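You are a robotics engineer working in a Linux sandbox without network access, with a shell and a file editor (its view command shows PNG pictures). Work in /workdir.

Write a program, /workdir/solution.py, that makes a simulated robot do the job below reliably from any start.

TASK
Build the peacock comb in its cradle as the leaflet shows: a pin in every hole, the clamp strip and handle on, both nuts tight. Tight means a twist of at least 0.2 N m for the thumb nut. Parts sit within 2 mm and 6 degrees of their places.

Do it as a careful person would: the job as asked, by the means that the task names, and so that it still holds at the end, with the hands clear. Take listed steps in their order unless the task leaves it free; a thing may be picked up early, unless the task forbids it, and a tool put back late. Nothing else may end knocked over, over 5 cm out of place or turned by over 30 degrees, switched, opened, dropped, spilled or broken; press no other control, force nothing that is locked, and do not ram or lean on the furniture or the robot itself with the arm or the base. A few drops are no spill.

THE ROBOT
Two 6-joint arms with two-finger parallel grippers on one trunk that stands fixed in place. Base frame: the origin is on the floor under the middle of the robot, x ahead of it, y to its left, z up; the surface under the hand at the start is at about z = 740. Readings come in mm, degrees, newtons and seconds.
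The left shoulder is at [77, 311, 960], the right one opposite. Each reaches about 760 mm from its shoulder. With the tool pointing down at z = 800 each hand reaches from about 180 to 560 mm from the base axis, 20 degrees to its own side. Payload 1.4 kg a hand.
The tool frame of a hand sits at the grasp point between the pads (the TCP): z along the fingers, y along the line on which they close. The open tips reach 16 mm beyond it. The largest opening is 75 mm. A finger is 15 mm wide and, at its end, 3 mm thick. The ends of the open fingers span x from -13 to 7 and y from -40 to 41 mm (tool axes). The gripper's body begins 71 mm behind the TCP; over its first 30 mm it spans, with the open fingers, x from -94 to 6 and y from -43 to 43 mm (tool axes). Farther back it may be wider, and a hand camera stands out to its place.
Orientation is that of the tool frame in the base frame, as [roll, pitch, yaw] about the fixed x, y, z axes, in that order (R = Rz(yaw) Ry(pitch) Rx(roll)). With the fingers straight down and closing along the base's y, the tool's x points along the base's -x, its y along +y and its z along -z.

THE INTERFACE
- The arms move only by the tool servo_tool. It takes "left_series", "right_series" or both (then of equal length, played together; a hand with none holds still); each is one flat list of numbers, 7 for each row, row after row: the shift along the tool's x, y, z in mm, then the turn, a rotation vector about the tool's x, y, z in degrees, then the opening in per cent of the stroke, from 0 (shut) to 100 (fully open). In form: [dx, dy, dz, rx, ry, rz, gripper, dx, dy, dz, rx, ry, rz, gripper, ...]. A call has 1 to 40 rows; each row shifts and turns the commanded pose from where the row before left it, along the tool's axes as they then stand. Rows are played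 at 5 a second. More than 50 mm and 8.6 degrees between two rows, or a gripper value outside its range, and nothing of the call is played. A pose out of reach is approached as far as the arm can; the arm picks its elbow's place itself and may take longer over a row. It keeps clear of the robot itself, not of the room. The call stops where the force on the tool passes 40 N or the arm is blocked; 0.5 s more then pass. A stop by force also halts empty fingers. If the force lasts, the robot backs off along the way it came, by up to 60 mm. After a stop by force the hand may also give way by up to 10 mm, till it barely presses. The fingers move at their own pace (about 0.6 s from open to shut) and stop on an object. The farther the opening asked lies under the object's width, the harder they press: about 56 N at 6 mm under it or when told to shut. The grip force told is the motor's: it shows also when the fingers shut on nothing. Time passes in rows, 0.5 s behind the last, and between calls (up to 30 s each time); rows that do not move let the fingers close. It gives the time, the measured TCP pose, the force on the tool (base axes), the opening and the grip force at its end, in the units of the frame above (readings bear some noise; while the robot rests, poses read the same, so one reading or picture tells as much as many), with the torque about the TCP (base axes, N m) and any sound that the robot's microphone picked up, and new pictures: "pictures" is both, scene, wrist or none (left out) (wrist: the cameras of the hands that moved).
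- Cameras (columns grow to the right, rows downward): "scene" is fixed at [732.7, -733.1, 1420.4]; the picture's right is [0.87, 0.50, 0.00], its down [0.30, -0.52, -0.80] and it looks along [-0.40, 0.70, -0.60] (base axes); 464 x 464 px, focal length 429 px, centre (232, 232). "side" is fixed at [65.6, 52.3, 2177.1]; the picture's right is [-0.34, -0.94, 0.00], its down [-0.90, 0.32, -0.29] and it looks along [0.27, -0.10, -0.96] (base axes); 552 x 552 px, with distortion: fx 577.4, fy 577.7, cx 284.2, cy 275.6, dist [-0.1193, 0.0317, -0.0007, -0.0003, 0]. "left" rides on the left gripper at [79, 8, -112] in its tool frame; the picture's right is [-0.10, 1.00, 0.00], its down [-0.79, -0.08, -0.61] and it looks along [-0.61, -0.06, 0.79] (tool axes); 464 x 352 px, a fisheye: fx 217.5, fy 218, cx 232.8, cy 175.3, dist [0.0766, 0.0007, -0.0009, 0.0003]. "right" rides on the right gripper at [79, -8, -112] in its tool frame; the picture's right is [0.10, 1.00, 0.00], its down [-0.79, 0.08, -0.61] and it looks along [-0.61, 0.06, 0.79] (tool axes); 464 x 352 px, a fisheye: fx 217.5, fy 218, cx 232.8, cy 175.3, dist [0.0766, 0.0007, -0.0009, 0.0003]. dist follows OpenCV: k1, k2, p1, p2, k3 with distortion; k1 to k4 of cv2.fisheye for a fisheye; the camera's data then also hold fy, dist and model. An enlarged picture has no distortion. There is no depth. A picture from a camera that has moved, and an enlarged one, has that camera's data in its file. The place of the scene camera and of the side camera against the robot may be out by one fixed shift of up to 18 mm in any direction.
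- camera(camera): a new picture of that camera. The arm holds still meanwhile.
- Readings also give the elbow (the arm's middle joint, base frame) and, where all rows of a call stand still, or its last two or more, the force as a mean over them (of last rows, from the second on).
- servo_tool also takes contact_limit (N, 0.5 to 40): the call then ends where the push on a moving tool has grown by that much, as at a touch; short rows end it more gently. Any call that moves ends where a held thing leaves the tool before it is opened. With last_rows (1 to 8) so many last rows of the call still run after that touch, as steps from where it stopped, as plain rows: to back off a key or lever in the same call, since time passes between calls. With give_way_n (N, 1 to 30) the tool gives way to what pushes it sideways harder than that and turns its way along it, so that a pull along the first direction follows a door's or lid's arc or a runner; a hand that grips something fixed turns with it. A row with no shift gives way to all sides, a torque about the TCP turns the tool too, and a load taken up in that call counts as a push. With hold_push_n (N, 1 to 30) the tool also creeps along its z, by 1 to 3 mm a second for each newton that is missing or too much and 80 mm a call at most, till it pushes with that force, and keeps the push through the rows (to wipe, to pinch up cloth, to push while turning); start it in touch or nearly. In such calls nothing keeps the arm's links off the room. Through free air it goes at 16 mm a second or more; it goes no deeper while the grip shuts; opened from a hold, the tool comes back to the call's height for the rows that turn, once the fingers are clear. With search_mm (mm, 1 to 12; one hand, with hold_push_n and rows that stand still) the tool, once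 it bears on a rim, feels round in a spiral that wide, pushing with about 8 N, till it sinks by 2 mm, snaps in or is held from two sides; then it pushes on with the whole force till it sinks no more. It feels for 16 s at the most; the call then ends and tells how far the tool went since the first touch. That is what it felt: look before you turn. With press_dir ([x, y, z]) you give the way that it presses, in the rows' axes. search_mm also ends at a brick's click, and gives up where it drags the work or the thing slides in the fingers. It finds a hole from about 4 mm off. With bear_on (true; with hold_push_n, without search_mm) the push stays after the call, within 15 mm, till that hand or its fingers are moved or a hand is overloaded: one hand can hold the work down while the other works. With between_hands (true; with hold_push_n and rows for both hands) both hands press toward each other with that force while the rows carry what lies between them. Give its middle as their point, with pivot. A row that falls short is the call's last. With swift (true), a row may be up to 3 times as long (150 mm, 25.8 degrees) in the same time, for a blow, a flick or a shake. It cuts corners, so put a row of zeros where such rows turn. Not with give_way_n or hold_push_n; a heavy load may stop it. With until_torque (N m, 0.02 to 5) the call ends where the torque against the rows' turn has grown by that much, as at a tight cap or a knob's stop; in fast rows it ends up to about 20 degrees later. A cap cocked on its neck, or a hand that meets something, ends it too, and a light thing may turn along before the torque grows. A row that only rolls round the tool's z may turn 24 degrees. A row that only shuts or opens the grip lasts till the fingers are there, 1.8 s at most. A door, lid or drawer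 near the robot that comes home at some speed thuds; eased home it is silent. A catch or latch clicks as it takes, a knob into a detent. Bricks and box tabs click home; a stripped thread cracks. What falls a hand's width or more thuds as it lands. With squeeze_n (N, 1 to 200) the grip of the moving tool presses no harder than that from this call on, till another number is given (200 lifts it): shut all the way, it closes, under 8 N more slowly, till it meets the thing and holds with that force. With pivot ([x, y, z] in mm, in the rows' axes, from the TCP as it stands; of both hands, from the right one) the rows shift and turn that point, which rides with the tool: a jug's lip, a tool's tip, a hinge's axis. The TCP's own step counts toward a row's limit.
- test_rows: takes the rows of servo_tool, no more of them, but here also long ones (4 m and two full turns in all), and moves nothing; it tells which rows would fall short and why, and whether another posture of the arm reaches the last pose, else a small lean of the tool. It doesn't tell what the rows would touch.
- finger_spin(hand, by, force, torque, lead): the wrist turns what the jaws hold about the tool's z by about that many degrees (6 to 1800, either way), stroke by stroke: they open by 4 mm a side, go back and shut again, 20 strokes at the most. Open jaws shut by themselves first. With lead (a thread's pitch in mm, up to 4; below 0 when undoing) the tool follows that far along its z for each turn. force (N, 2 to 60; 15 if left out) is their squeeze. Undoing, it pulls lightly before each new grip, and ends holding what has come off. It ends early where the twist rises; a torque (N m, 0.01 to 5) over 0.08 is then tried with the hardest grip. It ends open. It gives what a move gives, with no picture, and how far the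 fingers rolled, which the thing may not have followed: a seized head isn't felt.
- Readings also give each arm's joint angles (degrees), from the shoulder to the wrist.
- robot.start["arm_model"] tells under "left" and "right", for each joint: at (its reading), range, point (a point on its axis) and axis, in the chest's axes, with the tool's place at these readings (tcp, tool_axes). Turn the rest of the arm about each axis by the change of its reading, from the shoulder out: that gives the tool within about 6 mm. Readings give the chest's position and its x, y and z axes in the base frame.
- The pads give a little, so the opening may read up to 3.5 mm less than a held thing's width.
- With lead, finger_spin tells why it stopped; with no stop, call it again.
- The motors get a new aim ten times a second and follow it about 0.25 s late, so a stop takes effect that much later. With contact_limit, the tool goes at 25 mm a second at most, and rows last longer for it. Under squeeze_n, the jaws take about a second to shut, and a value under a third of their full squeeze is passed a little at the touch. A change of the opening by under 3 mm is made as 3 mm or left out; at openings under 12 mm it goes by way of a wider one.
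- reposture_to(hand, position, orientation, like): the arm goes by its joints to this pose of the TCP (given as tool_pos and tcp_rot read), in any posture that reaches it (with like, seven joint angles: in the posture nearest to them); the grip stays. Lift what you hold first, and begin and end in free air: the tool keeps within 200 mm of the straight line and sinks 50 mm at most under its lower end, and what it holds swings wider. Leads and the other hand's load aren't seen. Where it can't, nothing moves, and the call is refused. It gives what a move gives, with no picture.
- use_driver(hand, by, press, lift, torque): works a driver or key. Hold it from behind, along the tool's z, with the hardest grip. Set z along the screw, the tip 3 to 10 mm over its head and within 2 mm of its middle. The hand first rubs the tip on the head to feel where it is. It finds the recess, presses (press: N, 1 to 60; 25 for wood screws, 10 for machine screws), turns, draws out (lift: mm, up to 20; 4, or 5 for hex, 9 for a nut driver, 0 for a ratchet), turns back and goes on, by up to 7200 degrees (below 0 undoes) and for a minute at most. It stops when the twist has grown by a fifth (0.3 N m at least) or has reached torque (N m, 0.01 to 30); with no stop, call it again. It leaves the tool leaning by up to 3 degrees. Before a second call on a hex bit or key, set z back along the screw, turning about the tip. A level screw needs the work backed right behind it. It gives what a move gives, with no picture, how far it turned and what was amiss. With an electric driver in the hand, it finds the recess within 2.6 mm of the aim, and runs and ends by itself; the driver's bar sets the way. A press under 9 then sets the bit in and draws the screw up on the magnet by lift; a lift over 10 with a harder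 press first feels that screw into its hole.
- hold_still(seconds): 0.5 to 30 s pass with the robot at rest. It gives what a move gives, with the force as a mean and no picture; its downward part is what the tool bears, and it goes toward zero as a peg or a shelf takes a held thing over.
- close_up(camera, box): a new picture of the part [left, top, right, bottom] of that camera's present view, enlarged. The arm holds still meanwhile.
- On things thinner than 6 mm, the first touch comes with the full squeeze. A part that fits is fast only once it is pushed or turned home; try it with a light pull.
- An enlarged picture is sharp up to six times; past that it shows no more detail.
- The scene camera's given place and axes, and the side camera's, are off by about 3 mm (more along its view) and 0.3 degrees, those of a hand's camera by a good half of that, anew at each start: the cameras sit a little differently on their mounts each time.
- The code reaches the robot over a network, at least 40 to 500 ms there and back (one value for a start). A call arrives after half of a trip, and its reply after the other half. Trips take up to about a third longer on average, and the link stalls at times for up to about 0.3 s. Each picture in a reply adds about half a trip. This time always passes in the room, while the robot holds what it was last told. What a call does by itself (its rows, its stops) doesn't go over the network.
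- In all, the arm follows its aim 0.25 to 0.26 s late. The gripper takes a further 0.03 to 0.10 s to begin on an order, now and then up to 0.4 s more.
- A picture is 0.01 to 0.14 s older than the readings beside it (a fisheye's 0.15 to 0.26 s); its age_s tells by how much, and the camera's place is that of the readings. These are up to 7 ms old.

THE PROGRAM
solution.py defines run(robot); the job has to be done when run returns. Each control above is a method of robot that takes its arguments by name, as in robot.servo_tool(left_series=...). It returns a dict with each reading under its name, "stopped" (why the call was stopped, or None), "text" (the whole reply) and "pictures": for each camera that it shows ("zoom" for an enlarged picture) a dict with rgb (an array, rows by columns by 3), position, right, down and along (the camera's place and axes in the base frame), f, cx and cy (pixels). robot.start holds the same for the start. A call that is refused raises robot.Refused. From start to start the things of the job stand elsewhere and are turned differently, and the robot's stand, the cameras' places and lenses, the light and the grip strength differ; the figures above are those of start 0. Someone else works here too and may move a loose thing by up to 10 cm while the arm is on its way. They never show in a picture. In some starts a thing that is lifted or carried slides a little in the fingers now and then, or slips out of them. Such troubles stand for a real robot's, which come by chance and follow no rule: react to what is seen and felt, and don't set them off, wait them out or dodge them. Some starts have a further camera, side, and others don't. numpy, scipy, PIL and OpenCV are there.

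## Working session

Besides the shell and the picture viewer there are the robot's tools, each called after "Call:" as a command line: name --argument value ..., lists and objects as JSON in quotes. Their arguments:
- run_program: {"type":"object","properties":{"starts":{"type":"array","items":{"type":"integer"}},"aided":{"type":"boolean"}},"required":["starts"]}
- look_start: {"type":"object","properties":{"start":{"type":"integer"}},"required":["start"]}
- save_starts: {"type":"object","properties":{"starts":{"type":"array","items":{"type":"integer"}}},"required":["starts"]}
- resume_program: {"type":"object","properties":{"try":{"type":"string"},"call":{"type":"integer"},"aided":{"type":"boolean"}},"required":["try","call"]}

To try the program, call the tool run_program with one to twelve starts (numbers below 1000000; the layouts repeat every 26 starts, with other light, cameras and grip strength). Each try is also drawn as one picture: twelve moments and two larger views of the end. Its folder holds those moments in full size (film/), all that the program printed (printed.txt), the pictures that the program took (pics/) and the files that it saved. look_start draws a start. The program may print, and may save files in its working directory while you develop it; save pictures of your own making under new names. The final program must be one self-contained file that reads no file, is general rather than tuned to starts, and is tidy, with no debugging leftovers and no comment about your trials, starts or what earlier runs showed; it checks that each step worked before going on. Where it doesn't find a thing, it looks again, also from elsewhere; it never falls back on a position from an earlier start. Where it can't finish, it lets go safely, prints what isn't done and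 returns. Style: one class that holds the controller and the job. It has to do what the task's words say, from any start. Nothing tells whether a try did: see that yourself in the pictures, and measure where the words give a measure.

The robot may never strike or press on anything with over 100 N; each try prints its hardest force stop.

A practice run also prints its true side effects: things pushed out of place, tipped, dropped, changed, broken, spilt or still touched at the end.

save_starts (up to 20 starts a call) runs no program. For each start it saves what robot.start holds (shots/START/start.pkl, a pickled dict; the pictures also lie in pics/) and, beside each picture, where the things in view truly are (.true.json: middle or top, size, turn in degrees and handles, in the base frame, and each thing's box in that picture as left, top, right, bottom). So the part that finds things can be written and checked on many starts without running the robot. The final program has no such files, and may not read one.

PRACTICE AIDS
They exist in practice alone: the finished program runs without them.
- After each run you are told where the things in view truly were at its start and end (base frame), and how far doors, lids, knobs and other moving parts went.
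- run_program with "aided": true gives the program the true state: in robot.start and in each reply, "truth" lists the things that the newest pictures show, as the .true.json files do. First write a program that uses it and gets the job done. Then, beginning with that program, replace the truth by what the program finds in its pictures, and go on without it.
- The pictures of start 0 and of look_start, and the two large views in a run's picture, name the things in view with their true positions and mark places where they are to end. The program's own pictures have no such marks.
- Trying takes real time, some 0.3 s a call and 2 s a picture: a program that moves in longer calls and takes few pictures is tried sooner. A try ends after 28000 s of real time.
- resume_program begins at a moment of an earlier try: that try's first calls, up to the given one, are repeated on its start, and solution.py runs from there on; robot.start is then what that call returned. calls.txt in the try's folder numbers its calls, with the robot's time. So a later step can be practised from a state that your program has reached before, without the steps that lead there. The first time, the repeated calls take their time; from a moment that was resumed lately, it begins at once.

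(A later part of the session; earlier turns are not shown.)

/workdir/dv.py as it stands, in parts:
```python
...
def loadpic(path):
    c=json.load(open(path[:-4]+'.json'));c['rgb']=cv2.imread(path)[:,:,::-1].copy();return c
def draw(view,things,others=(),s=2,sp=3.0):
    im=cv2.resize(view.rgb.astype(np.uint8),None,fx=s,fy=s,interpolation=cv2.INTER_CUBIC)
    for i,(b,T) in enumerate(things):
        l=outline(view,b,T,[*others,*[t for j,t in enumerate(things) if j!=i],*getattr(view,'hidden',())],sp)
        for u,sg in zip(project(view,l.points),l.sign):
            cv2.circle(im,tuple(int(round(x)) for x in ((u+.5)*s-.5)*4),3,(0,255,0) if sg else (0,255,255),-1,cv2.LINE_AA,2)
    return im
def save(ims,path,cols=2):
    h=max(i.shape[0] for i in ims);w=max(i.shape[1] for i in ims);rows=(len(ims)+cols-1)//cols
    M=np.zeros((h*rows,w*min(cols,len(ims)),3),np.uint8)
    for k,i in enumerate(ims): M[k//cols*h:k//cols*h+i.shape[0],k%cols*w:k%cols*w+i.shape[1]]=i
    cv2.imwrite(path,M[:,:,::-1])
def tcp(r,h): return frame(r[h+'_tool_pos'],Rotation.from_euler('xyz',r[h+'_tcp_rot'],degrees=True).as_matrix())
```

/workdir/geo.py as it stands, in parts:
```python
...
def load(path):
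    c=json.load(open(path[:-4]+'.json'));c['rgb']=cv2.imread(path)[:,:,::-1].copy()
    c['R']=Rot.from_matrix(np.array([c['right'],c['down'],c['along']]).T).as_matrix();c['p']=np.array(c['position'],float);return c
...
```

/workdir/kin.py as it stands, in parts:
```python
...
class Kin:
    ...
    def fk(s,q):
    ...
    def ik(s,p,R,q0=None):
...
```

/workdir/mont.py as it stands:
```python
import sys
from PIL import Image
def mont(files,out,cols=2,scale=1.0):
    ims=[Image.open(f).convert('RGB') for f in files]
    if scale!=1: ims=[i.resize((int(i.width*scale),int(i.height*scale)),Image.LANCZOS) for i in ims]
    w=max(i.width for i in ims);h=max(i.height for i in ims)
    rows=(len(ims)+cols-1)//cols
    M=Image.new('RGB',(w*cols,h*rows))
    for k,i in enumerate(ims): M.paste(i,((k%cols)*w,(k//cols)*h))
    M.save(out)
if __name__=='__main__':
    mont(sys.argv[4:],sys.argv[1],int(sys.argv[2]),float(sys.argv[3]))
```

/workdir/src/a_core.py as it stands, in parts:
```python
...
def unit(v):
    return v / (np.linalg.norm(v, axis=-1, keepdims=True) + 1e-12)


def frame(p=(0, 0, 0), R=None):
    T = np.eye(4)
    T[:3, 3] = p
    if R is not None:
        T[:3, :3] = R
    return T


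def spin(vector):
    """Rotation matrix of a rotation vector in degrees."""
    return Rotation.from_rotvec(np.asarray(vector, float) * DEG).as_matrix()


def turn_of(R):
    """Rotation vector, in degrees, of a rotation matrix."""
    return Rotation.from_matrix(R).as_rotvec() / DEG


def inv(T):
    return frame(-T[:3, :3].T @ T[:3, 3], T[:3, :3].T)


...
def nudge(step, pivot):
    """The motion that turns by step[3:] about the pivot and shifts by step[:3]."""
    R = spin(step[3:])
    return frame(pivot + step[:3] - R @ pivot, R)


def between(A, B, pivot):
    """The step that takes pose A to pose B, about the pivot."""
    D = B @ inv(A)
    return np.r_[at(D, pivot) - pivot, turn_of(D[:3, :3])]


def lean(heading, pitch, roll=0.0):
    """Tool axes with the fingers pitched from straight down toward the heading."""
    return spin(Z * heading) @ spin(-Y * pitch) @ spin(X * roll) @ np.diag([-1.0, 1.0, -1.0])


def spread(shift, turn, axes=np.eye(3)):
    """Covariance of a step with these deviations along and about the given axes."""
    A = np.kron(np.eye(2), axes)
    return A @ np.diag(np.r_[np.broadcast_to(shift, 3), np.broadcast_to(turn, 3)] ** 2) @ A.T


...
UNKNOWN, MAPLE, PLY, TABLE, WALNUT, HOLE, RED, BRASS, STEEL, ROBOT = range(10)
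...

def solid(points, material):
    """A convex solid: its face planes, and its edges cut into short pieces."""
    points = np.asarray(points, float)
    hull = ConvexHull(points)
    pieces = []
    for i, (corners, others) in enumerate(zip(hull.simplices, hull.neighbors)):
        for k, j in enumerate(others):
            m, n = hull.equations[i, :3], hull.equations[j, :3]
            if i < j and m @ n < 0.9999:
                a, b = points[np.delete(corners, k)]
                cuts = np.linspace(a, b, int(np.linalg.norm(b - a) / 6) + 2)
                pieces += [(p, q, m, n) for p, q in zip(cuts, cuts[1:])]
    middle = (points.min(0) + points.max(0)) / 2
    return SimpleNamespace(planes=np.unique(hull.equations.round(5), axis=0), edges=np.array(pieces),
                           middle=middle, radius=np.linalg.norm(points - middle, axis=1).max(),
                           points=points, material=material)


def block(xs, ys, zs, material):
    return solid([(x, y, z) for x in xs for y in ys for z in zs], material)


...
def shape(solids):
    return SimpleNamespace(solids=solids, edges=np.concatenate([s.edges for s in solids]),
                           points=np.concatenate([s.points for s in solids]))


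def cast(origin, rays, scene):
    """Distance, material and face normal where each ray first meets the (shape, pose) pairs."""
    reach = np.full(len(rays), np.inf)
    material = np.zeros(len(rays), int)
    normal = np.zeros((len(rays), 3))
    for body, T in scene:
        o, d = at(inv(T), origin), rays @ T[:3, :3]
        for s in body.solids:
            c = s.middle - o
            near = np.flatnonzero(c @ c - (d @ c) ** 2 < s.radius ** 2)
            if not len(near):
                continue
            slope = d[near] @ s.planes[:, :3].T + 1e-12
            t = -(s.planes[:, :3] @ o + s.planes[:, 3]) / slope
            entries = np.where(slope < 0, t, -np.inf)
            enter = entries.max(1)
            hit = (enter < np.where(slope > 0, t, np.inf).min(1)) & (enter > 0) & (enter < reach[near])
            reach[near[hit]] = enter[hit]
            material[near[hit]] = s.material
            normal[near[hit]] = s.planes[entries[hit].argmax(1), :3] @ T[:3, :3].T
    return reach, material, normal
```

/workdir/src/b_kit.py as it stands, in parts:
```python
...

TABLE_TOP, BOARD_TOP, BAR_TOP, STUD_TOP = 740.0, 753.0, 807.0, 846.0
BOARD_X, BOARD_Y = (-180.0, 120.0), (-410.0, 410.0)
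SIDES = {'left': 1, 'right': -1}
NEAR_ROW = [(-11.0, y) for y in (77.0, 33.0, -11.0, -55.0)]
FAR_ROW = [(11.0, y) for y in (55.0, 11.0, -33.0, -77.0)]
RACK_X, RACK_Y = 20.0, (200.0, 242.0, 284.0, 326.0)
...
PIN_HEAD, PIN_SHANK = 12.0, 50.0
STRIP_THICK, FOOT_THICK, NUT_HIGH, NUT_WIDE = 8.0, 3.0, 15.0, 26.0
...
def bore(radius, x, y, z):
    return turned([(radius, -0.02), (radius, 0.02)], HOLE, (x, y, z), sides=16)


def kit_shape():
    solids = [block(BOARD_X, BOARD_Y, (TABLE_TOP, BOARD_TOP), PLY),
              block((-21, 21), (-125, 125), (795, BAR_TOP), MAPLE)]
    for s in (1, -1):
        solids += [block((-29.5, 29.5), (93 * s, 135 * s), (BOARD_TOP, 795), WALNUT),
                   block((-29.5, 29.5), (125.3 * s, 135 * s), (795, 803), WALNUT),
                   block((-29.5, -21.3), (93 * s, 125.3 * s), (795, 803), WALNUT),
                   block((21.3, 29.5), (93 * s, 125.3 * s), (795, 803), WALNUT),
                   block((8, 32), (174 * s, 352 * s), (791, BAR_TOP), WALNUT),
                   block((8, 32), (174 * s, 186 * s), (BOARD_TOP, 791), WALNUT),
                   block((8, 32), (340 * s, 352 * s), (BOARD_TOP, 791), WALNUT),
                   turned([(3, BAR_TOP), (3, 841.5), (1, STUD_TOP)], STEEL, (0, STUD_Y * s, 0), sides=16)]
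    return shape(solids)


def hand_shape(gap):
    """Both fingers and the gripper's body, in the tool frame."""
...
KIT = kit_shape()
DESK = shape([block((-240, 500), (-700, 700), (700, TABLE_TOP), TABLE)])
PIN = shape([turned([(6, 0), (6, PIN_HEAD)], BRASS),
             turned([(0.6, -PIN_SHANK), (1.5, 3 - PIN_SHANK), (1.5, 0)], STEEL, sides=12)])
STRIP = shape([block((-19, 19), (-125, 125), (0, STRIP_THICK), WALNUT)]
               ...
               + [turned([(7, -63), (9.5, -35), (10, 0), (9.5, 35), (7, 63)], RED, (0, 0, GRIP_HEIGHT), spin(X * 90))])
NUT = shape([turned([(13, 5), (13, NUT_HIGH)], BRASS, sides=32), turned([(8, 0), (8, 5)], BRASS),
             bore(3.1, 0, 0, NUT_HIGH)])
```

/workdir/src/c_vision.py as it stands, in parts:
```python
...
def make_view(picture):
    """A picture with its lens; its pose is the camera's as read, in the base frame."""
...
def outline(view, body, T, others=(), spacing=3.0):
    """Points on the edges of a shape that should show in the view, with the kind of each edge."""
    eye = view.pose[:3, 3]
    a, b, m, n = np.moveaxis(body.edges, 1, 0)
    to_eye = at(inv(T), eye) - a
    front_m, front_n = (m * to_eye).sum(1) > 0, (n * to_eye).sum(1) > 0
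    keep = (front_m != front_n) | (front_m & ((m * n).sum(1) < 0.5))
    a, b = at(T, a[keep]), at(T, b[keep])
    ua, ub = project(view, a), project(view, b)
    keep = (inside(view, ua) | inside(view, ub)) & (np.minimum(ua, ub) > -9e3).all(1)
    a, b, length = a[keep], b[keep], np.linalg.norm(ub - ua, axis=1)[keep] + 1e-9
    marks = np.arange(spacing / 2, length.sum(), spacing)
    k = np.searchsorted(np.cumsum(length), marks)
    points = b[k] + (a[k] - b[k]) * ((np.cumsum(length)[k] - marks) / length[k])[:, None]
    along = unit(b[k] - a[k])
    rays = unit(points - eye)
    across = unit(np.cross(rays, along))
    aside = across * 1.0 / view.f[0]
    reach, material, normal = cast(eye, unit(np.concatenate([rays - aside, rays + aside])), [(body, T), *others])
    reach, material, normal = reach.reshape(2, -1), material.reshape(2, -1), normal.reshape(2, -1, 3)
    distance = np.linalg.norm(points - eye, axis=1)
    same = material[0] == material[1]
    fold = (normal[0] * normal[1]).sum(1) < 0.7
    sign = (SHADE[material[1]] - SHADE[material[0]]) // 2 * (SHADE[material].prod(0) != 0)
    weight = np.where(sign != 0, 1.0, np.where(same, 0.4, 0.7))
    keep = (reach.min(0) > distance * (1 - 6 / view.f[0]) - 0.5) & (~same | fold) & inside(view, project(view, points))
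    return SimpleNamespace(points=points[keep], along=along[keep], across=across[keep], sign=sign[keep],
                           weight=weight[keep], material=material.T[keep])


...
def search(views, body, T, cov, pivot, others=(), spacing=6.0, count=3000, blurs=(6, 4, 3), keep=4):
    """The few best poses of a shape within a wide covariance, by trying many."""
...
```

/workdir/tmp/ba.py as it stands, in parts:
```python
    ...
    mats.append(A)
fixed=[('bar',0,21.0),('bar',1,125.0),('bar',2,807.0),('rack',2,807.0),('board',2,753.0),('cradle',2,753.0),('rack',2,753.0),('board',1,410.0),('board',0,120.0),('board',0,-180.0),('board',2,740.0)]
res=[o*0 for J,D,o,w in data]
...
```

Call:
run_program --starts '[5]'

```text
start 5: the program ran to its end; ended at 27 s after 16 calls; force stops 0; side effects: none; picture: runs/006_start5/film.png
truly, at the start (base frame, mm): comb pin middle [531.0, 130.0, 788.0], turned -90.0 degrees; comb pin middle [531.0, 172.0, 788.0], turned -90.0 degrees; comb pin middle [531.0, 214.0, 788.0], turned -90.0 degrees; comb pin middle [531.0, 256.0, 788.0], turned -90.0 degrees; comb pin middle [531.0, -270.0, 788.0], turned -90.0 degrees; comb pin middle [531.0, -312.0, 788.0], turned -90.0 degrees; comb pin middle [531.0, -354.0, 788.0], turned -90.0 degrees; comb pin middle [531.0, -396.0, 788.0], turned -90.0 degrees; clamp strip middle [406.0, 130.0, 765.0], turned -90.0 degrees; comb handle middle [336.0, -291.0, 770.0], turned -109.0 degrees; thumb nut middle [315.0, 63.0, 753.0], turned 90.0 degrees; thumb nut middle [469.0, 118.0, 760.0], turned -108.0 degrees; comb bar middle [511.0, -70.0, 821.0], turned -90.0 degrees; kit board middle [481.0, -70.0, 773.0], turned -90.0 degrees
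truly, at the end (base frame, mm): comb pin middle [531.0, 130.0, 788.0], turned -90.0 degrees; comb pin middle [531.0, 172.0, 788.0], turned -90.0 degrees; comb pin middle [531.0, 214.0, 788.0], turned -90.0 degrees; comb pin middle [531.0, 256.0, 788.0], turned -90.0 degrees; comb pin middle [531.0, -270.0, 788.0], turned -90.0 degrees; comb pin middle [531.0, -312.0, 788.0], turned -90.0 degrees; comb pin middle [531.0, -354.0, 788.0], turned -90.0 degrees; comb pin middle [531.0, -396.0, 788.0], turned -90.0 degrees; clamp strip middle [406.0, 130.0, 765.0], turned -90.0 degrees; comb handle middle [336.0, -291.0, 770.0], turned -109.0 degrees; thumb nut middle [315.0, 63.0, 753.0], turned 90.0 degrees; thumb nut middle [469.0, 118.0, 760.0], turned -108.0 degrees; comb bar middle [511.0, -70.0, 821.0], turned -90.0 degrees; kit board middle [481.0, -70.0, 773.0], turned -90.0 degrees; leaflet middle [806.0, -112.0, 873.0], turned -102.0 degrees
```

```bash
cd /workdir; P=runs/006_start5/pics; ls $P/*.png; python3 mont.py tmp/a.png 4 1 $P/*zoom.png $(ls $P/*left.png | tail -1)
```

```text
runs/006_start5/pics/000_left.png
runs/006_start5/pics/000_right.png
runs/006_start5/pics/000_scene.png
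runs/006_start5/pics/000_side.png
runs/006_start5/pics/004_left.png
runs/006_start5/pics/005_zoom.png
runs/006_start5/pics/008_left.png
runs/006_start5/pics/009_zoom.png
runs/006_start5/pics/010_zoom.png
runs/006_start5/pics/013_left.png
runs/006_start5/pics/014_zoom.png
runs/006_start5/pics/015_left.png
runs/006_start5/pics/017_zoom.png
runs/006_start5/pics/018_left.png
runs/006_start5/pics/019_zoom.png
runs/006_start5/pics/020_zoom.png
```

View /workdir/tmp/a.png

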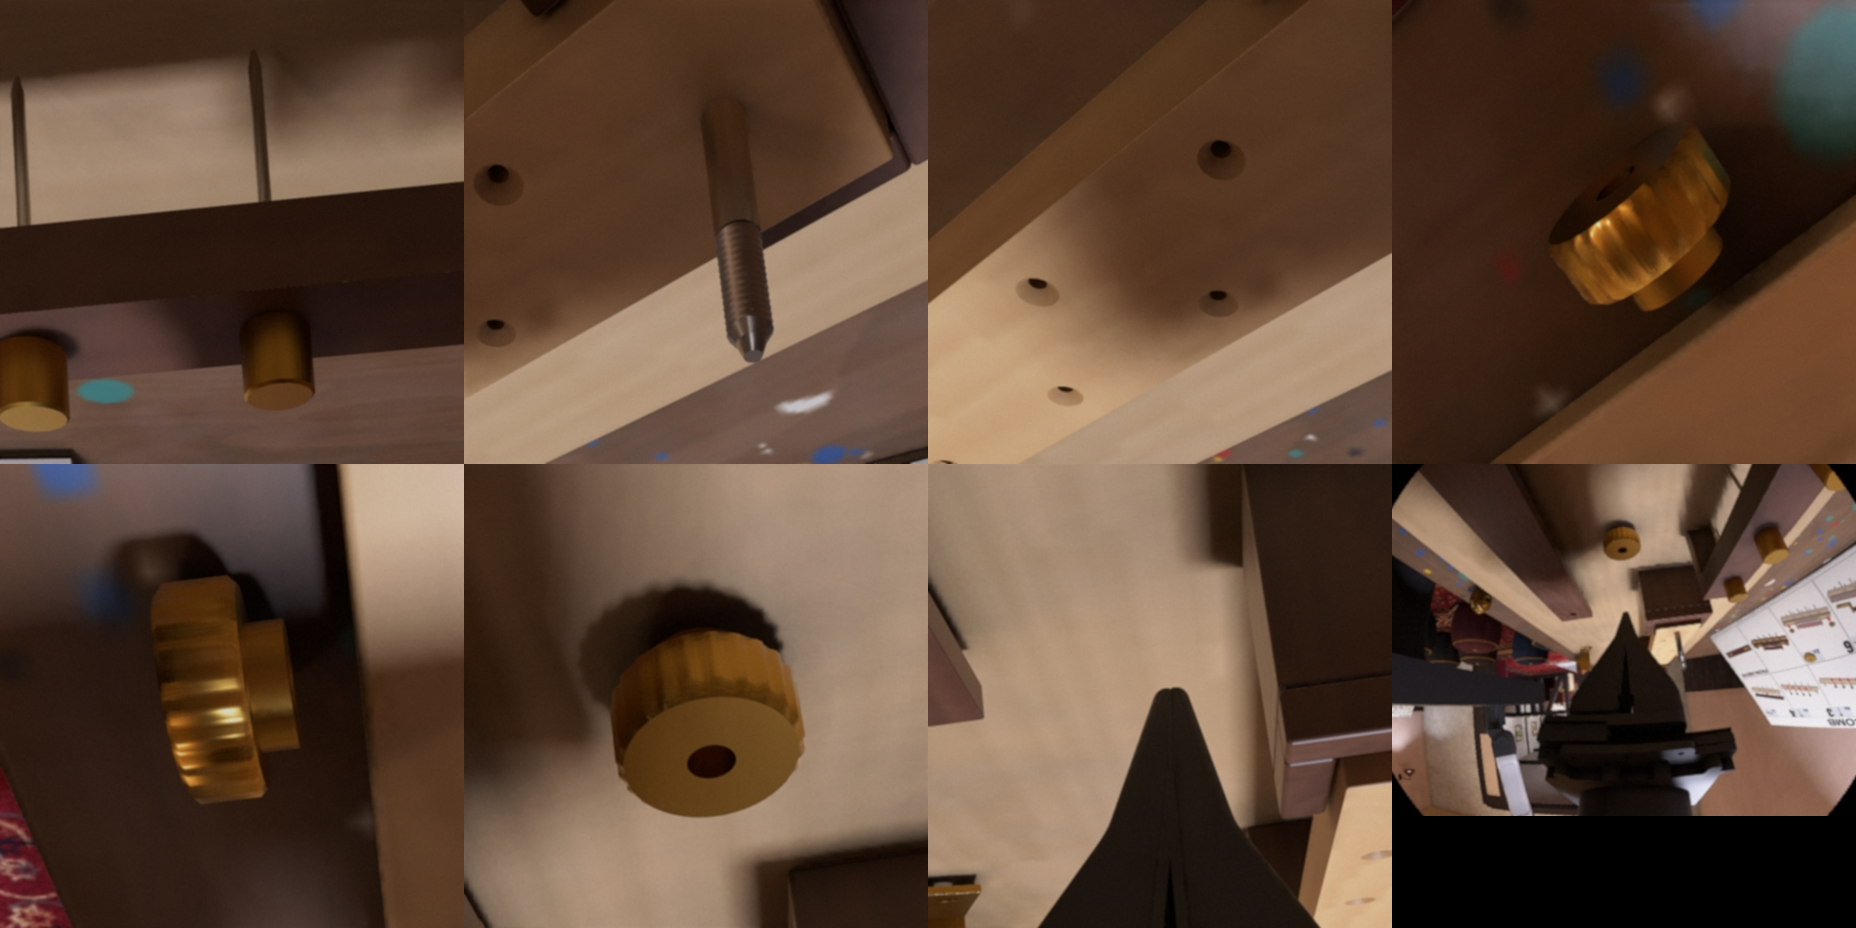

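```bash
cd /workdir; python3 - <<'EOF'
import re
p='src/a_core.py';s=open(p).read()
s=s.replace('''def solid(points, material):
    """A convex solid: its face planes, and its edges cut into short pieces."""''','''def solid(points, material, flank=None):
    """A convex solid: its face planes with their materials, and its edges cut into short pieces."""''')
s=s.replace('''    return SimpleNamespace(planes=np.unique(hull.equations.round(5), axis=0), edges=np.array(pieces),
                           middle=middle, radius=np.linalg.norm(points - middle, axis=1).max(),
                           points=points, material=material)''','''    planes = np.unique(hull.equations.round(5), axis=0)
    return SimpleNamespace(planes=planes, edges=np.array(pieces), points=points,
                           middle=middle, radius=np.linalg.norm(points - middle, axis=1).max(),
                           materials=np.where(planes[:, 2] > 0.9, material, flank or material))''')
s=s.replace('''def block(xs, ys, zs, material):
    return solid([(x, y, z) for x in xs for y in ys for z in zs], material)''','''def block(xs, ys, zs, material, flank=None):
    return solid([(x, y, z) for x in xs for y in ys for z in zs], material, flank)''')
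s=s.replace('''            material[near[hit]] = s.material
            normal[near[hit]] = s.planes[entries[hit].argmax(1), :3] @ T[:3, :3].T''','''            face = entries[hit].argmax(1)
            material[near[hit]] = s.materials[face]
            normal[near[hit]] = s.planes[face, :3] @ T[:3, :3].T''')
open(p,'w').write(s)
p='src/b_kit.py';s=open(p).read()
s=s.replace("BOARD_TOP), PLY)","BOARD_TOP), PLY, TABLE)").replace('29.5','30').replace('93 *','94 *').replace('135 *','136 *').replace('125.3','125.5').replace('21.3','21.5')
s=s.replace('174 *','175 *').replace('352 *','351 *').replace('186 *','185 *').replace('340 *','341 *').replace('791','793')
open(p,'w').write(s)
EOF
sed -i "s/('board',1,410.0),('board',0,120.0),('board',0,-180.0),//; s/('bar',0,21.0),('bar',1,125.0),//; s/('bar',2,807.0),/('cradle',1,136.0),/" tmp/ba.py; python3 tmp/t1.py > tmp/o.txt;  python3 tmp/ba.py | sed 's/np.float64//' | paste - - -
cat > tmp/t2.py <<'EOF'
exec(open('/workdir/dv.py').read())
d='runs/006_start5';L=[e for e in pickle.load(open(d+'/log.pkl','rb')) if e['h'] in e['pic']]
K=frame((511,-70,0));ims=[];I=np.eye(4)
holes=shape([bore(3.5,x,y,807) for x,y in NEAR_ROW+FAR_ROW]+[bore(1.5,x,y,805.) for x,y in NEAR_ROW+FAR_ROW])
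V={}
for e,f,zs in zip(L,[4,8,13,15,18],[[5],[9,10],[14],[17],[19,20]]):
    h='left';v=make_view(loadpic(f'{d}/pics/{f:03d}_left.png'));T=inv(K)@tcp(e['r'],h);v.pose=inv(K)@v.pose
    v.hidden=[(hand_shape(e['r'][h+'_finger_gap']),T)]
    piv=T[:3,3];cov=spread(7,3);oth=[(DESK,I)]
    G=search([v],KIT,I,cov,piv,oth);r=max([fit([v],KIT,I,cov,piv,oth,guess=g) for g in G[:2]],key=lambda r:r.support);D=inv(r.pose)
    print(between(T,D@T,piv),r.found)
    for z in zs:
        w=make_view(loadpic(f'{d}/pics/{z:03d}_zoom.png'));w.pose=D@inv(K)@w.pose;V[z]=w
        th=[(KIT,I),(holes,I),(hand_shape(e['r'][h+'_finger_gap']),D@T)]+[(PIN,frame((20,y,807))) for y in RACK_Y]+[(NUT,frame((469-511,188,753))),(NUT,frame((315-511+7.5,133,753),spin(Y*-90)))]
        if z!=14: ims.append(draw(w,th,oth,s=1.3,sp=5))
save(ims,'tmp/a.png',3);pickle.dump(V,open('tmp/V.pkl','wb'))
EOF
python3 tmp/t2.py
```

```text
('bar', 0, (21.0)) -0.06 +- 0.01	('bar', 1, (125.0)) -0.02 +- 0.01	('bar', 2, (795.0)) 0.07 +- 0.02
('bar', 2, (807.0)) 1.57 +- 0.02	('bias',) -0.18 +- 0.01	('board', 0, (-180.0)) 0.36 +- 0.04
('board', 0, (120.0)) -0.87 +- 0.04	('board', 1, (410.0)) -0.32 +- 0.06	('board', 2, (740.0)) 0.00 +- 0.00
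('board', 2, (753.0)) -0.00 +- 0.00	('cradle', 0, (21.5)) 0.16 +- 0.03	('cradle', 0, (30.0)) -0.11 +- 0.01
('cradle', 1, (125.5)) -1.17 +- 0.04	('cradle', 1, (136.0)) -0.00 +- 0.00	('cradle', 1, (94.0)) 0.17 +- 0.02
('cradle', 2, (753.0)) 0.00 +- 0.00	('cradle', 2, (795.0)) 0.67 +- 0.08	('cradle', 2, (803.0)) 0.66 +- 0.02
('rack', 0, (32.0)) 0.24 +- 0.02	('rack', 0, (8.0)) 0.01 +- 0.01	('rack', 1, (175.0)) 0.22 +- 0.02
('rack', 1, (185.0)) 0.04 +- 0.02	('rack', 1, (341.0)) 0.41 +- 0.05	('rack', 1, (351.0)) 0.22 +- 0.05
('rack', 2, (753.0)) -0.00 +- 0.00	('rack', 2, (793.0)) 0.17 +- 0.01	('rack', 2, (807.0)) -0.00 +- 0.00
('radial',) -0.16 +- 0.01	0.09849433957842985	
[-7.6  -6.19 10.49  0.81 -3.47  1.94] 0.5704492234813789
[-5.92 -4.48  5.47  0.04 -3.83  1.27] 0.5611569802005126
[-2.41 -5.17  2.5   0.4  -3.19  0.36] 0.5896263981185701
[-1.7  -3.26  1.43  1.06 -3.83  0.92] 0.4778345138415435
[-3.87 -0.62  1.07  1.89 -3.09  0.55] 0.6277048948919024
```

View /workdir/tmp/a.png

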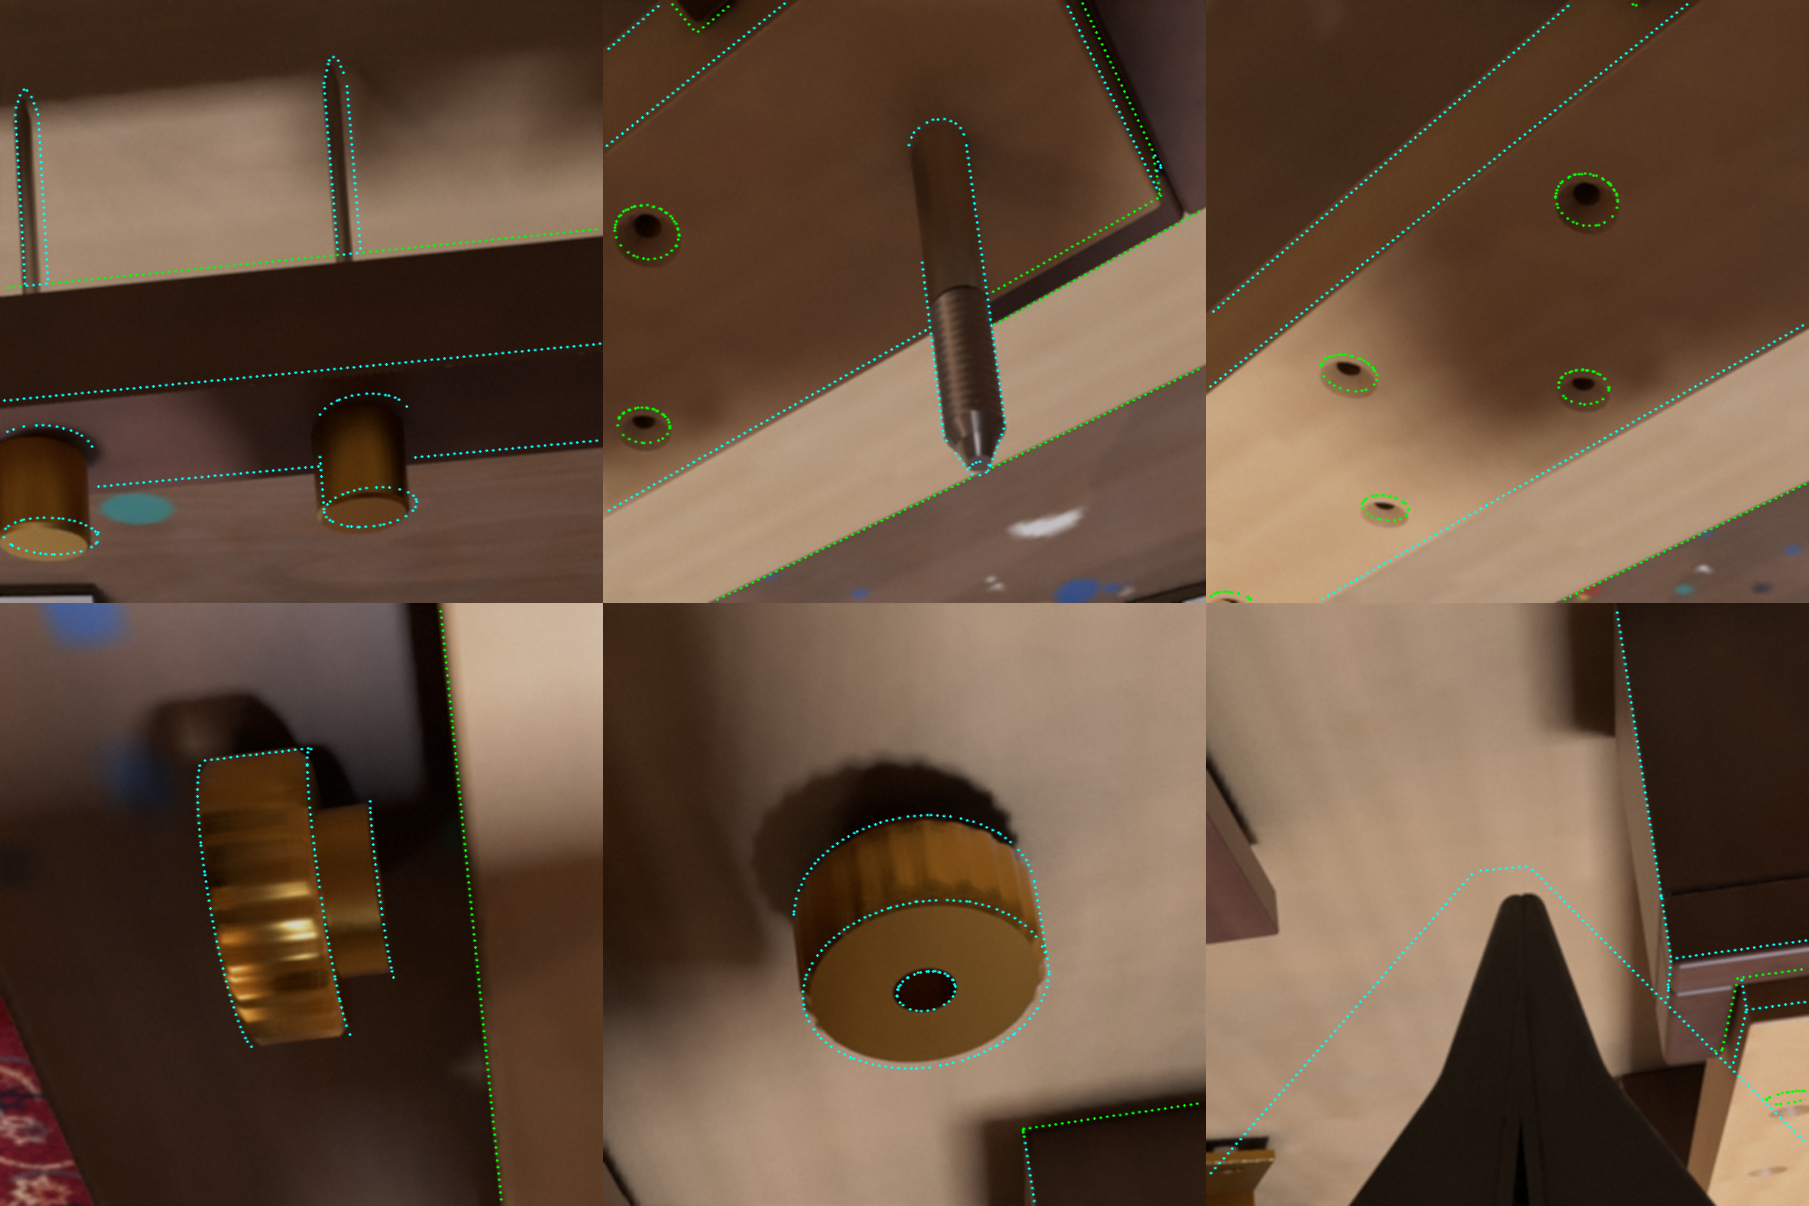

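```bash
cd /workdir; python3 - <<'EOF'
p='src/c_vision.py';s=open(p).read()
s=s.replace('''    reach, material, normal = cast(eye, unit(np.concatenate([rays - aside, rays + aside])), [(body, T), *others])
    reach, material, normal = reach.reshape(2, -1), material.reshape(2, -1), normal.reshape(2, -1, 3)
    distance = np.linalg.norm(points - eye, axis=1)
''','''    reach, material, normal = cast(eye, unit(np.r_[rays - aside, rays + aside, rays]), [(body, T), *others])
    material, normal = material.reshape(3, -1)[:2], normal.reshape(3, -1, 3)
    visible = reach[2 * len(rays):] > np.linalg.norm(points - eye, axis=1) - 0.5
''')
s=s.replace("keep = (reach.min(0) > distance * (1 - 6 / view.f[0]) - 0.5) & (~same","keep = visible & (~same")
open(p,'w').write(s)
p='src/b_kit.py';s=open(p).read()
s=s.replace("740.0, 753.0, 807.0, 846.0","740.0, 753.0, 808.8, 846.3\nRACK_TOP = 807.0").replace("(793, BAR_TOP)","(793, RACK_TOP)").replace("803)","803.7)").replace("(-180.0, 120.0)","(-180.0, 119.6)")
s=s.replace("(0.6, -PIN_SHANK), (1.5, 3 - PIN_SHANK), (1.5, 0)","(0.25, -PIN_SHANK), (1, 4 - PIN_SHANK), (1, 0)").replace("(8, 0), (8, 5)","(7.5, 0), (7.5, 5)").replace("(13, 5), (13, NUT_HIGH)","(12.8, 5), (12.8, NUT_HIGH - 1), (12.2, NUT_HIGH)")
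open(p,'w').write(s)
EOF
python3 tmp/t1.py > tmp/o.txt
cat > tmp/t3.py <<'EOF'
exec(open('/workdir/dv.py').read())
from kin import Kin
from scipy.optimize import least_squares
cal=pickle.load(open('tmp/cal.pkl','rb'))
for st in cal:
  s=pickle.load(open(f'shots/{st}/start.pkl','rb'))
  for h in ('right','left'):
    k=Kin(s['arm_model'][h],np.array(s['chest position']))
    A=[];b=[];W=[];TT=[]
    for e in cal[st]:
        if e['h']!=h: continue
        q=np.array(e['r'][h+'_joint angles'])[[0,1,3,4,5,6]];p,R,J,P=k.fk(q);T=inv(e['K'])@tcp(e['r'],h)
        Jd=J.copy();Jd[:3]*=DEG
        ax=J[3:].T
        ms=[(1,1.2,(P[1]+P[2])/2),(2,1.3,(P[2]+P[3])/2),(3,.45,P[4]),(4,.4,P[5]),(5,.7,p+R@[-44,0,-90])]
        tau=np.array([sum(m*np.cross(c-P[j],[0,0,-9.81e-3])@ax[j] for i,m,c in ms if i>=j) for j in range(6)])
        qc,_=k.ik(*e['cmd'],q);lag=qc-q
        A.append(dict(off=Jd,sag=Jd*tau,sgn=Jd*np.tanh(tau/.1),lag=Jd*np.clip(lag/.3,-1,1),mount=np.kron(np.eye(2),R)[:,:3],mrot=np.kron(np.eye(2),R)[:,3:],base=np.eye(6)[:,:3],q=Jd*(q-[0,45,80,40,90,0])/50))
        b.append(between(T,e['true'],T[:3,3]));W.append(np.linalg.cholesky(np.linalg.inv(e['cov']+spread(.15,.03))).T);TT.append(tau)
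    for use in (['off','mount'],['off','mount','sag'],['off','mount','sag','lag'],['off','mount','sag','sgn'],['off','mount','sag','q'],['off','mount','sag','base','mrot','lag','q','sgn']):
        M=[np.hstack([a[u] for u in use]) for a in A];pr=np.concatenate([np.ones(A[0][u].shape[1])/dict(off=2,mount=2,sag=.5,lag=.3,base=2,mrot=.3,q=.5,sgn=.5)[u] for u in use])
        AA=np.vstack([w@m for w,m in zip(W,M)]+[np.diag(pr)]);bb=np.concatenate([w@x for w,x in zip(W,b)]+[pr*0])
        x=np.linalg.lstsq(AA,bb,rcond=None)[0];r=np.array([y-m@x for y,m in zip(b,M)])
        print(st,h,'+'.join(use),'rms',np.sqrt((r**2).mean(0)),'chi %.2f'%np.sqrt(((AA@x-bb)**2).mean()), x if len(use)in(3,) else (x[-6:] if len(use)==4 else ''))
print(np.array(TT)[::4])
EOF
python3 tmp/t3.py
cat > tmp/t4.py <<'EOF'
exec(open('/workdir/dv.py').read())
d='runs/006_start5';e=pickle.load(open(d+'/log.pkl','rb'))[-1]
w=make_view(loadpic(d+'/pics/020_zoom.png'));P=inv(tcp(e['r'],'left'))@w.pose
g=w.smooth.mean(2)
for row in [226,230,240,260,280,300,320,340,360,380,400,420,440,460]:
    dark=np.flatnonzero(g[row,80:400]<70)+80
    run=np.split(dark,np.flatnonzero(np.diff(dark)>1)+1);run=[r for r in run if len(r) and r[0]<243<r[-1]]
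    if not run: continue
    o=[]
    for c in (run[0][0]-.5,run[0][-1]+.5):
        r=P[:3,:3]@np.r_[(np.array([c,row])-w.centre)/w.f,1];o.append(P[:3,3]+r*(6.5-P[0,3])/r[0])
    print(row,o)
EOF
python3 tmp/t4.py
```

```text
0 right off+mount rms [0.78 1.53 0.93 0.21 0.27 0.15] chi 3.53 
0 right off+mount+sag rms [0.63 1.54 0.71 0.13 0.17 0.2 ] chi 3.15 [-0.82  0.38 -0.6   1.09 -1.04  2.3   0.13  0.03 -1.01 -0.    0.01 -0.04  0.6   0.78 -0.  ]
0 right off+mount+sag+lag rms [0.59 1.12 0.68 0.11 0.17 0.19] chi 2.28 [-0.24 -0.04 -0.02 -0.   -0.07  0.11]
0 right off+mount+sag+sgn rms [0.61 1.55 0.69 0.12 0.16 0.19] chi 3.06 [ 0.    0.02 -0.04  0.07  0.19 -0.  ]
0 right off+mount+sag+q rms [0.58 1.22 0.7  0.16 0.17 0.21] chi 2.59 [-0.44 -0.14 -0.41 -0.5  -0.06  0.04]
0 right off+mount+sag+base+mrot+lag+q+sgn rms [0.35 0.49 0.52 0.08 0.13 0.09] chi 1.30 
0 left off+mount rms [0.82 1.58 1.05 0.25 0.27 0.15] chi 4.34 
0 left off+mount+sag rms [0.75 1.49 0.89 0.23 0.17 0.14] chi 4.06 [-0.05 -0.31 -0.2   1.03  0.25 -0.87 -1.59 -1.28  1.58  0.    0.06 -0.08  0.44  0.54 -0.  ]
0 left off+mount+sag+lag rms [0.49 0.59 0.91 0.21 0.18 0.18] chi 2.51 [-0.3  -0.06 -0.01 -0.03 -0.14  0.09]
0 left off+mount+sag+sgn rms [0.71 1.49 0.88 0.22 0.16 0.14] chi 3.95 [-0.   -0.02 -0.02  0.09  0.26 -0.03]
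0 left off+mount+sag+q rms [0.41 0.82 0.97 0.23 0.18 0.14] chi 2.77 [-0.75 -0.3   0.28  0.28 -0.44 -0.13]
0 left off+mount+sag+base+mrot+lag+q+sgn rms [0.42 0.51 0.89 0.17 0.21 0.12] chi 1.80 
5 right off+mount rms [1.38 1.11 0.73 0.15 0.35 0.18] chi 3.40 
5 right off+mount+sag rms [0.86 0.91 0.74 0.13 0.26 0.13] chi 2.48 [ 0.28 -2.21  1.51 -1.95  1.17  1.18  2.4   1.21 -3.17  0.    0.09  0.02  0.43  0.14 -0.  ]
5 right off+mount+sag+lag rms [0.86 0.73 0.6  0.14 0.23 0.11] chi 1.99 [-0.13 -0.04 -0.04 -0.08  0.02 -0.03]
5 right off+mount+sag+sgn rms [0.75 0.93 0.78 0.13 0.23 0.13] chi 2.35 [-0.   -0.12  0.06  0.19 -0.05 -0.05]
5 right off+mount+sag+q rms [0.77 0.94 0.72 0.13 0.27 0.13] chi 2.30 [-0.14  1.11  0.34  0.68 -0.02 -0.04]
5 right off+mount+sag+base+mrot+lag+q+sgn rms [0.42 0.53 0.52 0.13 0.19 0.11] chi 1.51 
5 left off+mount rms [2.17 2.23 1.35 0.25 0.67 0.35] chi 5.55 
5 left off+mount+sag rms [1.48 2.32 0.93 0.21 0.54 0.28] chi 3.63 [ 1.21 -5.58  4.28 -4.11  2.56  1.08  2.25 -1.66  3.37 -0.    0.2  -0.05  0.68  1.44  0.  ]
5 left off+mount+sag+lag rms [1.41 2.22 0.89 0.2  0.54 0.25] chi 3.31 [-0.08 -0.03 -0.03 -0.02  0.13 -0.07]
5 left off+mount+sag+sgn rms [1.48 2.29 0.93 0.22 0.5  0.28] chi 3.46 [ 0.   -0.32  0.21  0.25  0.04 -0.  ]
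5 left off+mount+sag+q rms [1.38 2.23 1.1  0.24 0.58 0.27] chi 3.36 [ 0.08  1.22  0.2   0.66 -1.05 -0.16]
5 left off+mount+sag+base+mrot+lag+q+sgn rms [0.67 0.66 0.63 0.14 0.32 0.11] chi 1.52 
9 right off+mount rms [1.11 2.57 1.52 0.3  0.32 0.45] chi 5.59 
9 right off+mount+sag rms [1.22 2.43 1.44 0.3  0.28 0.45] chi 5.33 [-1.17  0.85  0.15  2.81 -1.59  4.35  1.96  0.35 -0.55  0.    0.05 -0.39  0.61  0.03  0.  ]
9 right off+mount+sag+lag rms [1.25 2.28 1.41 0.32 0.31 0.44] chi 4.73 [-0.16 -0.08 -0.07 -0.01  0.03  0.14]
9 right off+mount+sag+sgn rms [1.16 2.44 1.41 0.28 0.3  0.45] chi 5.16 [ 0.    0.05 -0.    0.07  0.57  0.05]
9 right off+mount+sag+q rms [1.12 2.29 1.34 0.34 0.31 0.45] chi 4.72 [-0.55  0.52 -0.66 -1.26  0.7   0.06]
9 right off+mount+sag+base+mrot+lag+q+sgn rms [0.44 0.8  0.76 0.12 0.19 0.12] chi 1.81 
9 left off+mount rms [1.03 1.22 0.86 0.14 0.38 0.13] chi 3.44 
9 left off+mount+sag rms [0.59 1.02 0.71 0.16 0.22 0.14] chi 2.62 [-0.8  -2.18  1.79 -1.32 -2.07 -1.29  0.95 -0.14 -0.63  0.    0.12 -0.1   0.51 -0.1  -0.  ]
9 left off+mount+sag+lag rms [0.56 0.46 0.67 0.11 0.2  0.11] chi 1.77 [-0.17 -0.03 -0.03  0.02 -0.12 -0.07]
9 left off+mount+sag+sgn rms [0.52 1.02 0.73 0.16 0.19 0.14] chi 2.53 [ 0.   -0.12  0.09  0.11  0.03 -0.02]
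9 left off+mount+sag+q rms [0.53 0.97 0.71 0.17 0.2  0.12] chi 2.39 [-0.21  0.76  0.15  0.17 -0.06 -0.13]
9 left off+mount+sag+base+mrot+lag+q+sgn rms [0.44 0.42 0.68 0.12 0.15 0.08] chi 1.46 
[[ 0.    8.89  6.16  0.78  0.01  0.  ]
 [ 0.   10.66  6.14  1.02  0.    0.  ]
 [ 0.   10.91  6.15  0.89 -0.    0.  ]
 [ 0.    8.62  5.2  -0.02  0.38  0.  ]
 [ 0.    8.38  4.89  0.22  0.    0.  ]]
226 [array([ 6.5 ,  0.61, 11.6 ]), array([ 6.5 ,  3.18, 11.17])]
230 [array([ 6.5 ,  0.15, 10.77]), array([ 6.5 ,  3.64, 10.2 ])]
240 [array([ 6.5 , -0.42,  8.64]), array([6.5 , 4.06, 7.92])]
260 [array([ 6.5 , -1.17,  4.48]), array([6.5 , 4.77, 3.56])]
280 [array([ 6.5 , -1.89,  0.51]), array([ 6.5 ,  5.56, -0.61])]
300 [array([ 6.5 , -2.58, -3.29]), array([ 6.5 ,  6.2 , -4.56])]
320 [array([ 6.5 , -3.23, -6.93]), array([ 6.5 ,  6.91, -8.34])]
340 [array([  6.5 ,  -3.86, -10.41]), array([  6.5 ,   7.5 , -11.94])]
360 [array([  6.5 ,  -4.46, -13.75]), array([  6.5 ,   8.25, -15.4 ])]
380 [array([  6.5 ,  -5.54, -16.89]), array([  6.5 ,  14.97, -19.46])]
400 [array([  6.5 ,  -6.77, -19.88]), array([  6.5 ,  14.32, -22.44])]
420 [array([  6.5 ,  -8.06, -22.75]), array([  6.5 ,  13.7 , -25.31])]
440 [array([  6.5 ,  -9.2 , -25.53]), array([  6.5 ,  13.54, -28.11])]
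460 [array([  6.5 , -10.3 , -28.21]), array([  6.5 ,  14.62, -30.94])]
```

```bash
cd /workdir; cat > src/d_arm.py <<'EOF'
# ---------------------------------------------------------------- the arm's chain

JOINTS = [0, 1, 3, 4, 5, 6]


def make_chain(model, chest):
    return SimpleNamespace(
        zero=np.array(model['at'])[JOINTS], limits=np.array(model['range'])[JOINTS],
        points=np.array(model['point'])[JOINTS] + chest, axes=unit(np.array(model['axis'])[JOINTS]),
        tool=frame(np.array(model['tcp']) + chest, Rotation.from_matrix(np.array(model['tool_axes']).T).as_matrix()))


def forward(chain, q):
    """Tool pose, its step for one degree of each joint, and the points on the joints' axes."""
    T, points, axes = np.eye(4), [], []
    for R, point, axis in zip(spin(chain.axes * (q - chain.zero)[:, None]), chain.points, chain.axes):
        points.append(at(T, point))
        axes.append(T[:3, :3] @ axis)
        T = T @ frame(point - R @ point, R)
    T = T @ chain.tool
    return T, np.r_[np.cross(axes, T[:3, 3] - np.array(points)).T * DEG, np.array(axes).T], np.array(points)


def inverse(chain, goal, q, margin=0.0):
    """Joint angles for a tool pose, from a guess; and by how much they miss it."""
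    weight = np.array([1, 1, 1, 4, 4, 4.0])
    low, high = chain.limits[:, 0] + margin, chain.limits[:, 1] - margin
    low[2] = max(low[2], 5 * margin)
    for _ in range(40):
        T, J, _ = forward(chain, q)
        miss = between(T, goal, T[:3, 3]) * weight
        if np.linalg.norm(miss) < 0.01:
            break
        J = J * weight[:, None]
        step = np.linalg.solve(J.T @ J + 0.01 * np.eye(6), J.T @ miss)
        q = np.clip(q + step * min(1, 20 / np.abs(step).max()), low, high)
    return q, np.linalg.norm(miss)


EOF
cat src/[a-d]_*.py > solution.py; cat >> solution.py <<'EOF'
import pickle
def run(robot):
    h='right';r=robot.start
    ch=make_chain(r['arm_model'][h],np.array(r['chest position']))
    def tcp(r): return frame(r[h+'_tool_pos'],Rotation.from_euler('xyz',r[h+'_tcp_rot'],degrees=True).as_matrix())
    cmd=tcp(r);log=[]
    def play(Ts,tag,still=1,**kw):
        nonlocal cmd
        rows=[]
        for T in Ts+[Ts[-1]]*still:
            D=inv(cmd)@T;rows+=[*D[:3,3],*turn_of(D[:3,:3]),30];cmd=T
        r=robot.servo_tool(**{h+'_series':[float(x) for x in rows]},**kw)
        log.append(dict(tag=tag,cmd=cmd,r=r));return r
    G=frame((511,-80,885),lean(25,30));st=between(cmd,G,cmd[:3,3]);c0=cmd
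    play([nudge(st*t,c0[:3,3])@c0 for t in np.linspace(0,1,20)[1:]],'go',pictures='wrist')
    q,_=inverse(ch,G,ch.zero)
    for j in range(6):
        for k,d in enumerate([.15]*14+[-.15]*26+[1.]*4+[-1.]*4+[.4]*8+[-.4]*8+[3,-3,1.8]):
            q=q.copy();q[j]+=d
            play([forward(ch,q)[0]],(j,d,q),pictures='wrist' if j in (0,4,5) and k%2==1 and k<40 else 'none')
    pickle.dump(log,open('log.pkl','wb'))
EOF
```

```text
(no output)
```

Call:
run_program --starts '[0]'

```text
start 0: the program ran to its end; ended at 505 s after 403 calls; force stops 0; side effects: none; picture: runs/007_start0/film.png
truly, at the start (base frame, mm): comb pin middle [531.0, 180.0, 788.0], turned -90.0 degrees; comb pin middle [531.0, 222.0, 788.0], turned -90.0 degrees; comb pin middle [531.0, 264.0, 788.0], turned -90.0 degrees; comb pin middle [531.0, 306.0, 788.0], turned -90.0 degrees; comb pin middle [531.0, -220.0, 788.0], turned -90.0 degrees; comb pin middle [531.0, -262.0, 788.0], turned -90.0 degrees; comb pin middle [531.0, -304.0, 788.0], turned -90.0 degrees; comb pin middle [531.0, -346.0, 788.0], turned -90.0 degrees; clamp strip middle [406.0, 180.0, 765.0], turned -90.0 degrees; comb handle middle [406.0, -220.0, 775.0], turned -90.0 degrees; thumb nut middle [428.0, -66.0, 760.0], turned 125.0 degrees; thumb nut middle [456.0, -192.0, 760.0], turned -65.0 degrees
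truly, at the end (base frame, mm): comb pin middle [531.0, 180.0, 788.0], turned -90.0 degrees; comb pin middle [531.0, 222.0, 788.0], turned -90.0 degrees; comb pin middle [531.0, 264.0, 788.0], turned -90.0 degrees; comb pin middle [531.0, 306.0, 788.0], turned -90.0 degrees; comb pin middle [531.0, -220.0, 788.0], turned -90.0 degrees; comb pin middle [531.0, -262.0, 788.0], turned -90.0 degrees; comb pin middle [531.0, -304.0, 788.0], turned -90.0 degrees; comb pin middle [531.0, -346.0, 788.0], turned -90.0 degrees; clamp strip middle [406.0, 180.0, 765.0], turned -90.0 degrees; comb handle middle [406.0, -220.0, 775.0], turned -90.0 degrees; thumb nut middle [428.0, -66.0, 760.0], turned 125.0 degrees; thumb nut middle [456.0, -192.0, 760.0], turned -65.0 degrees; comb bar middle [511.0, -20.0, 821.0], turned -90.0 degrees; kit board middle [481.0, -20.0, 773.0], turned -90.0 degrees; leaflet middle [774.0, 61.0, 873.0], turned -90.0 degrees
```

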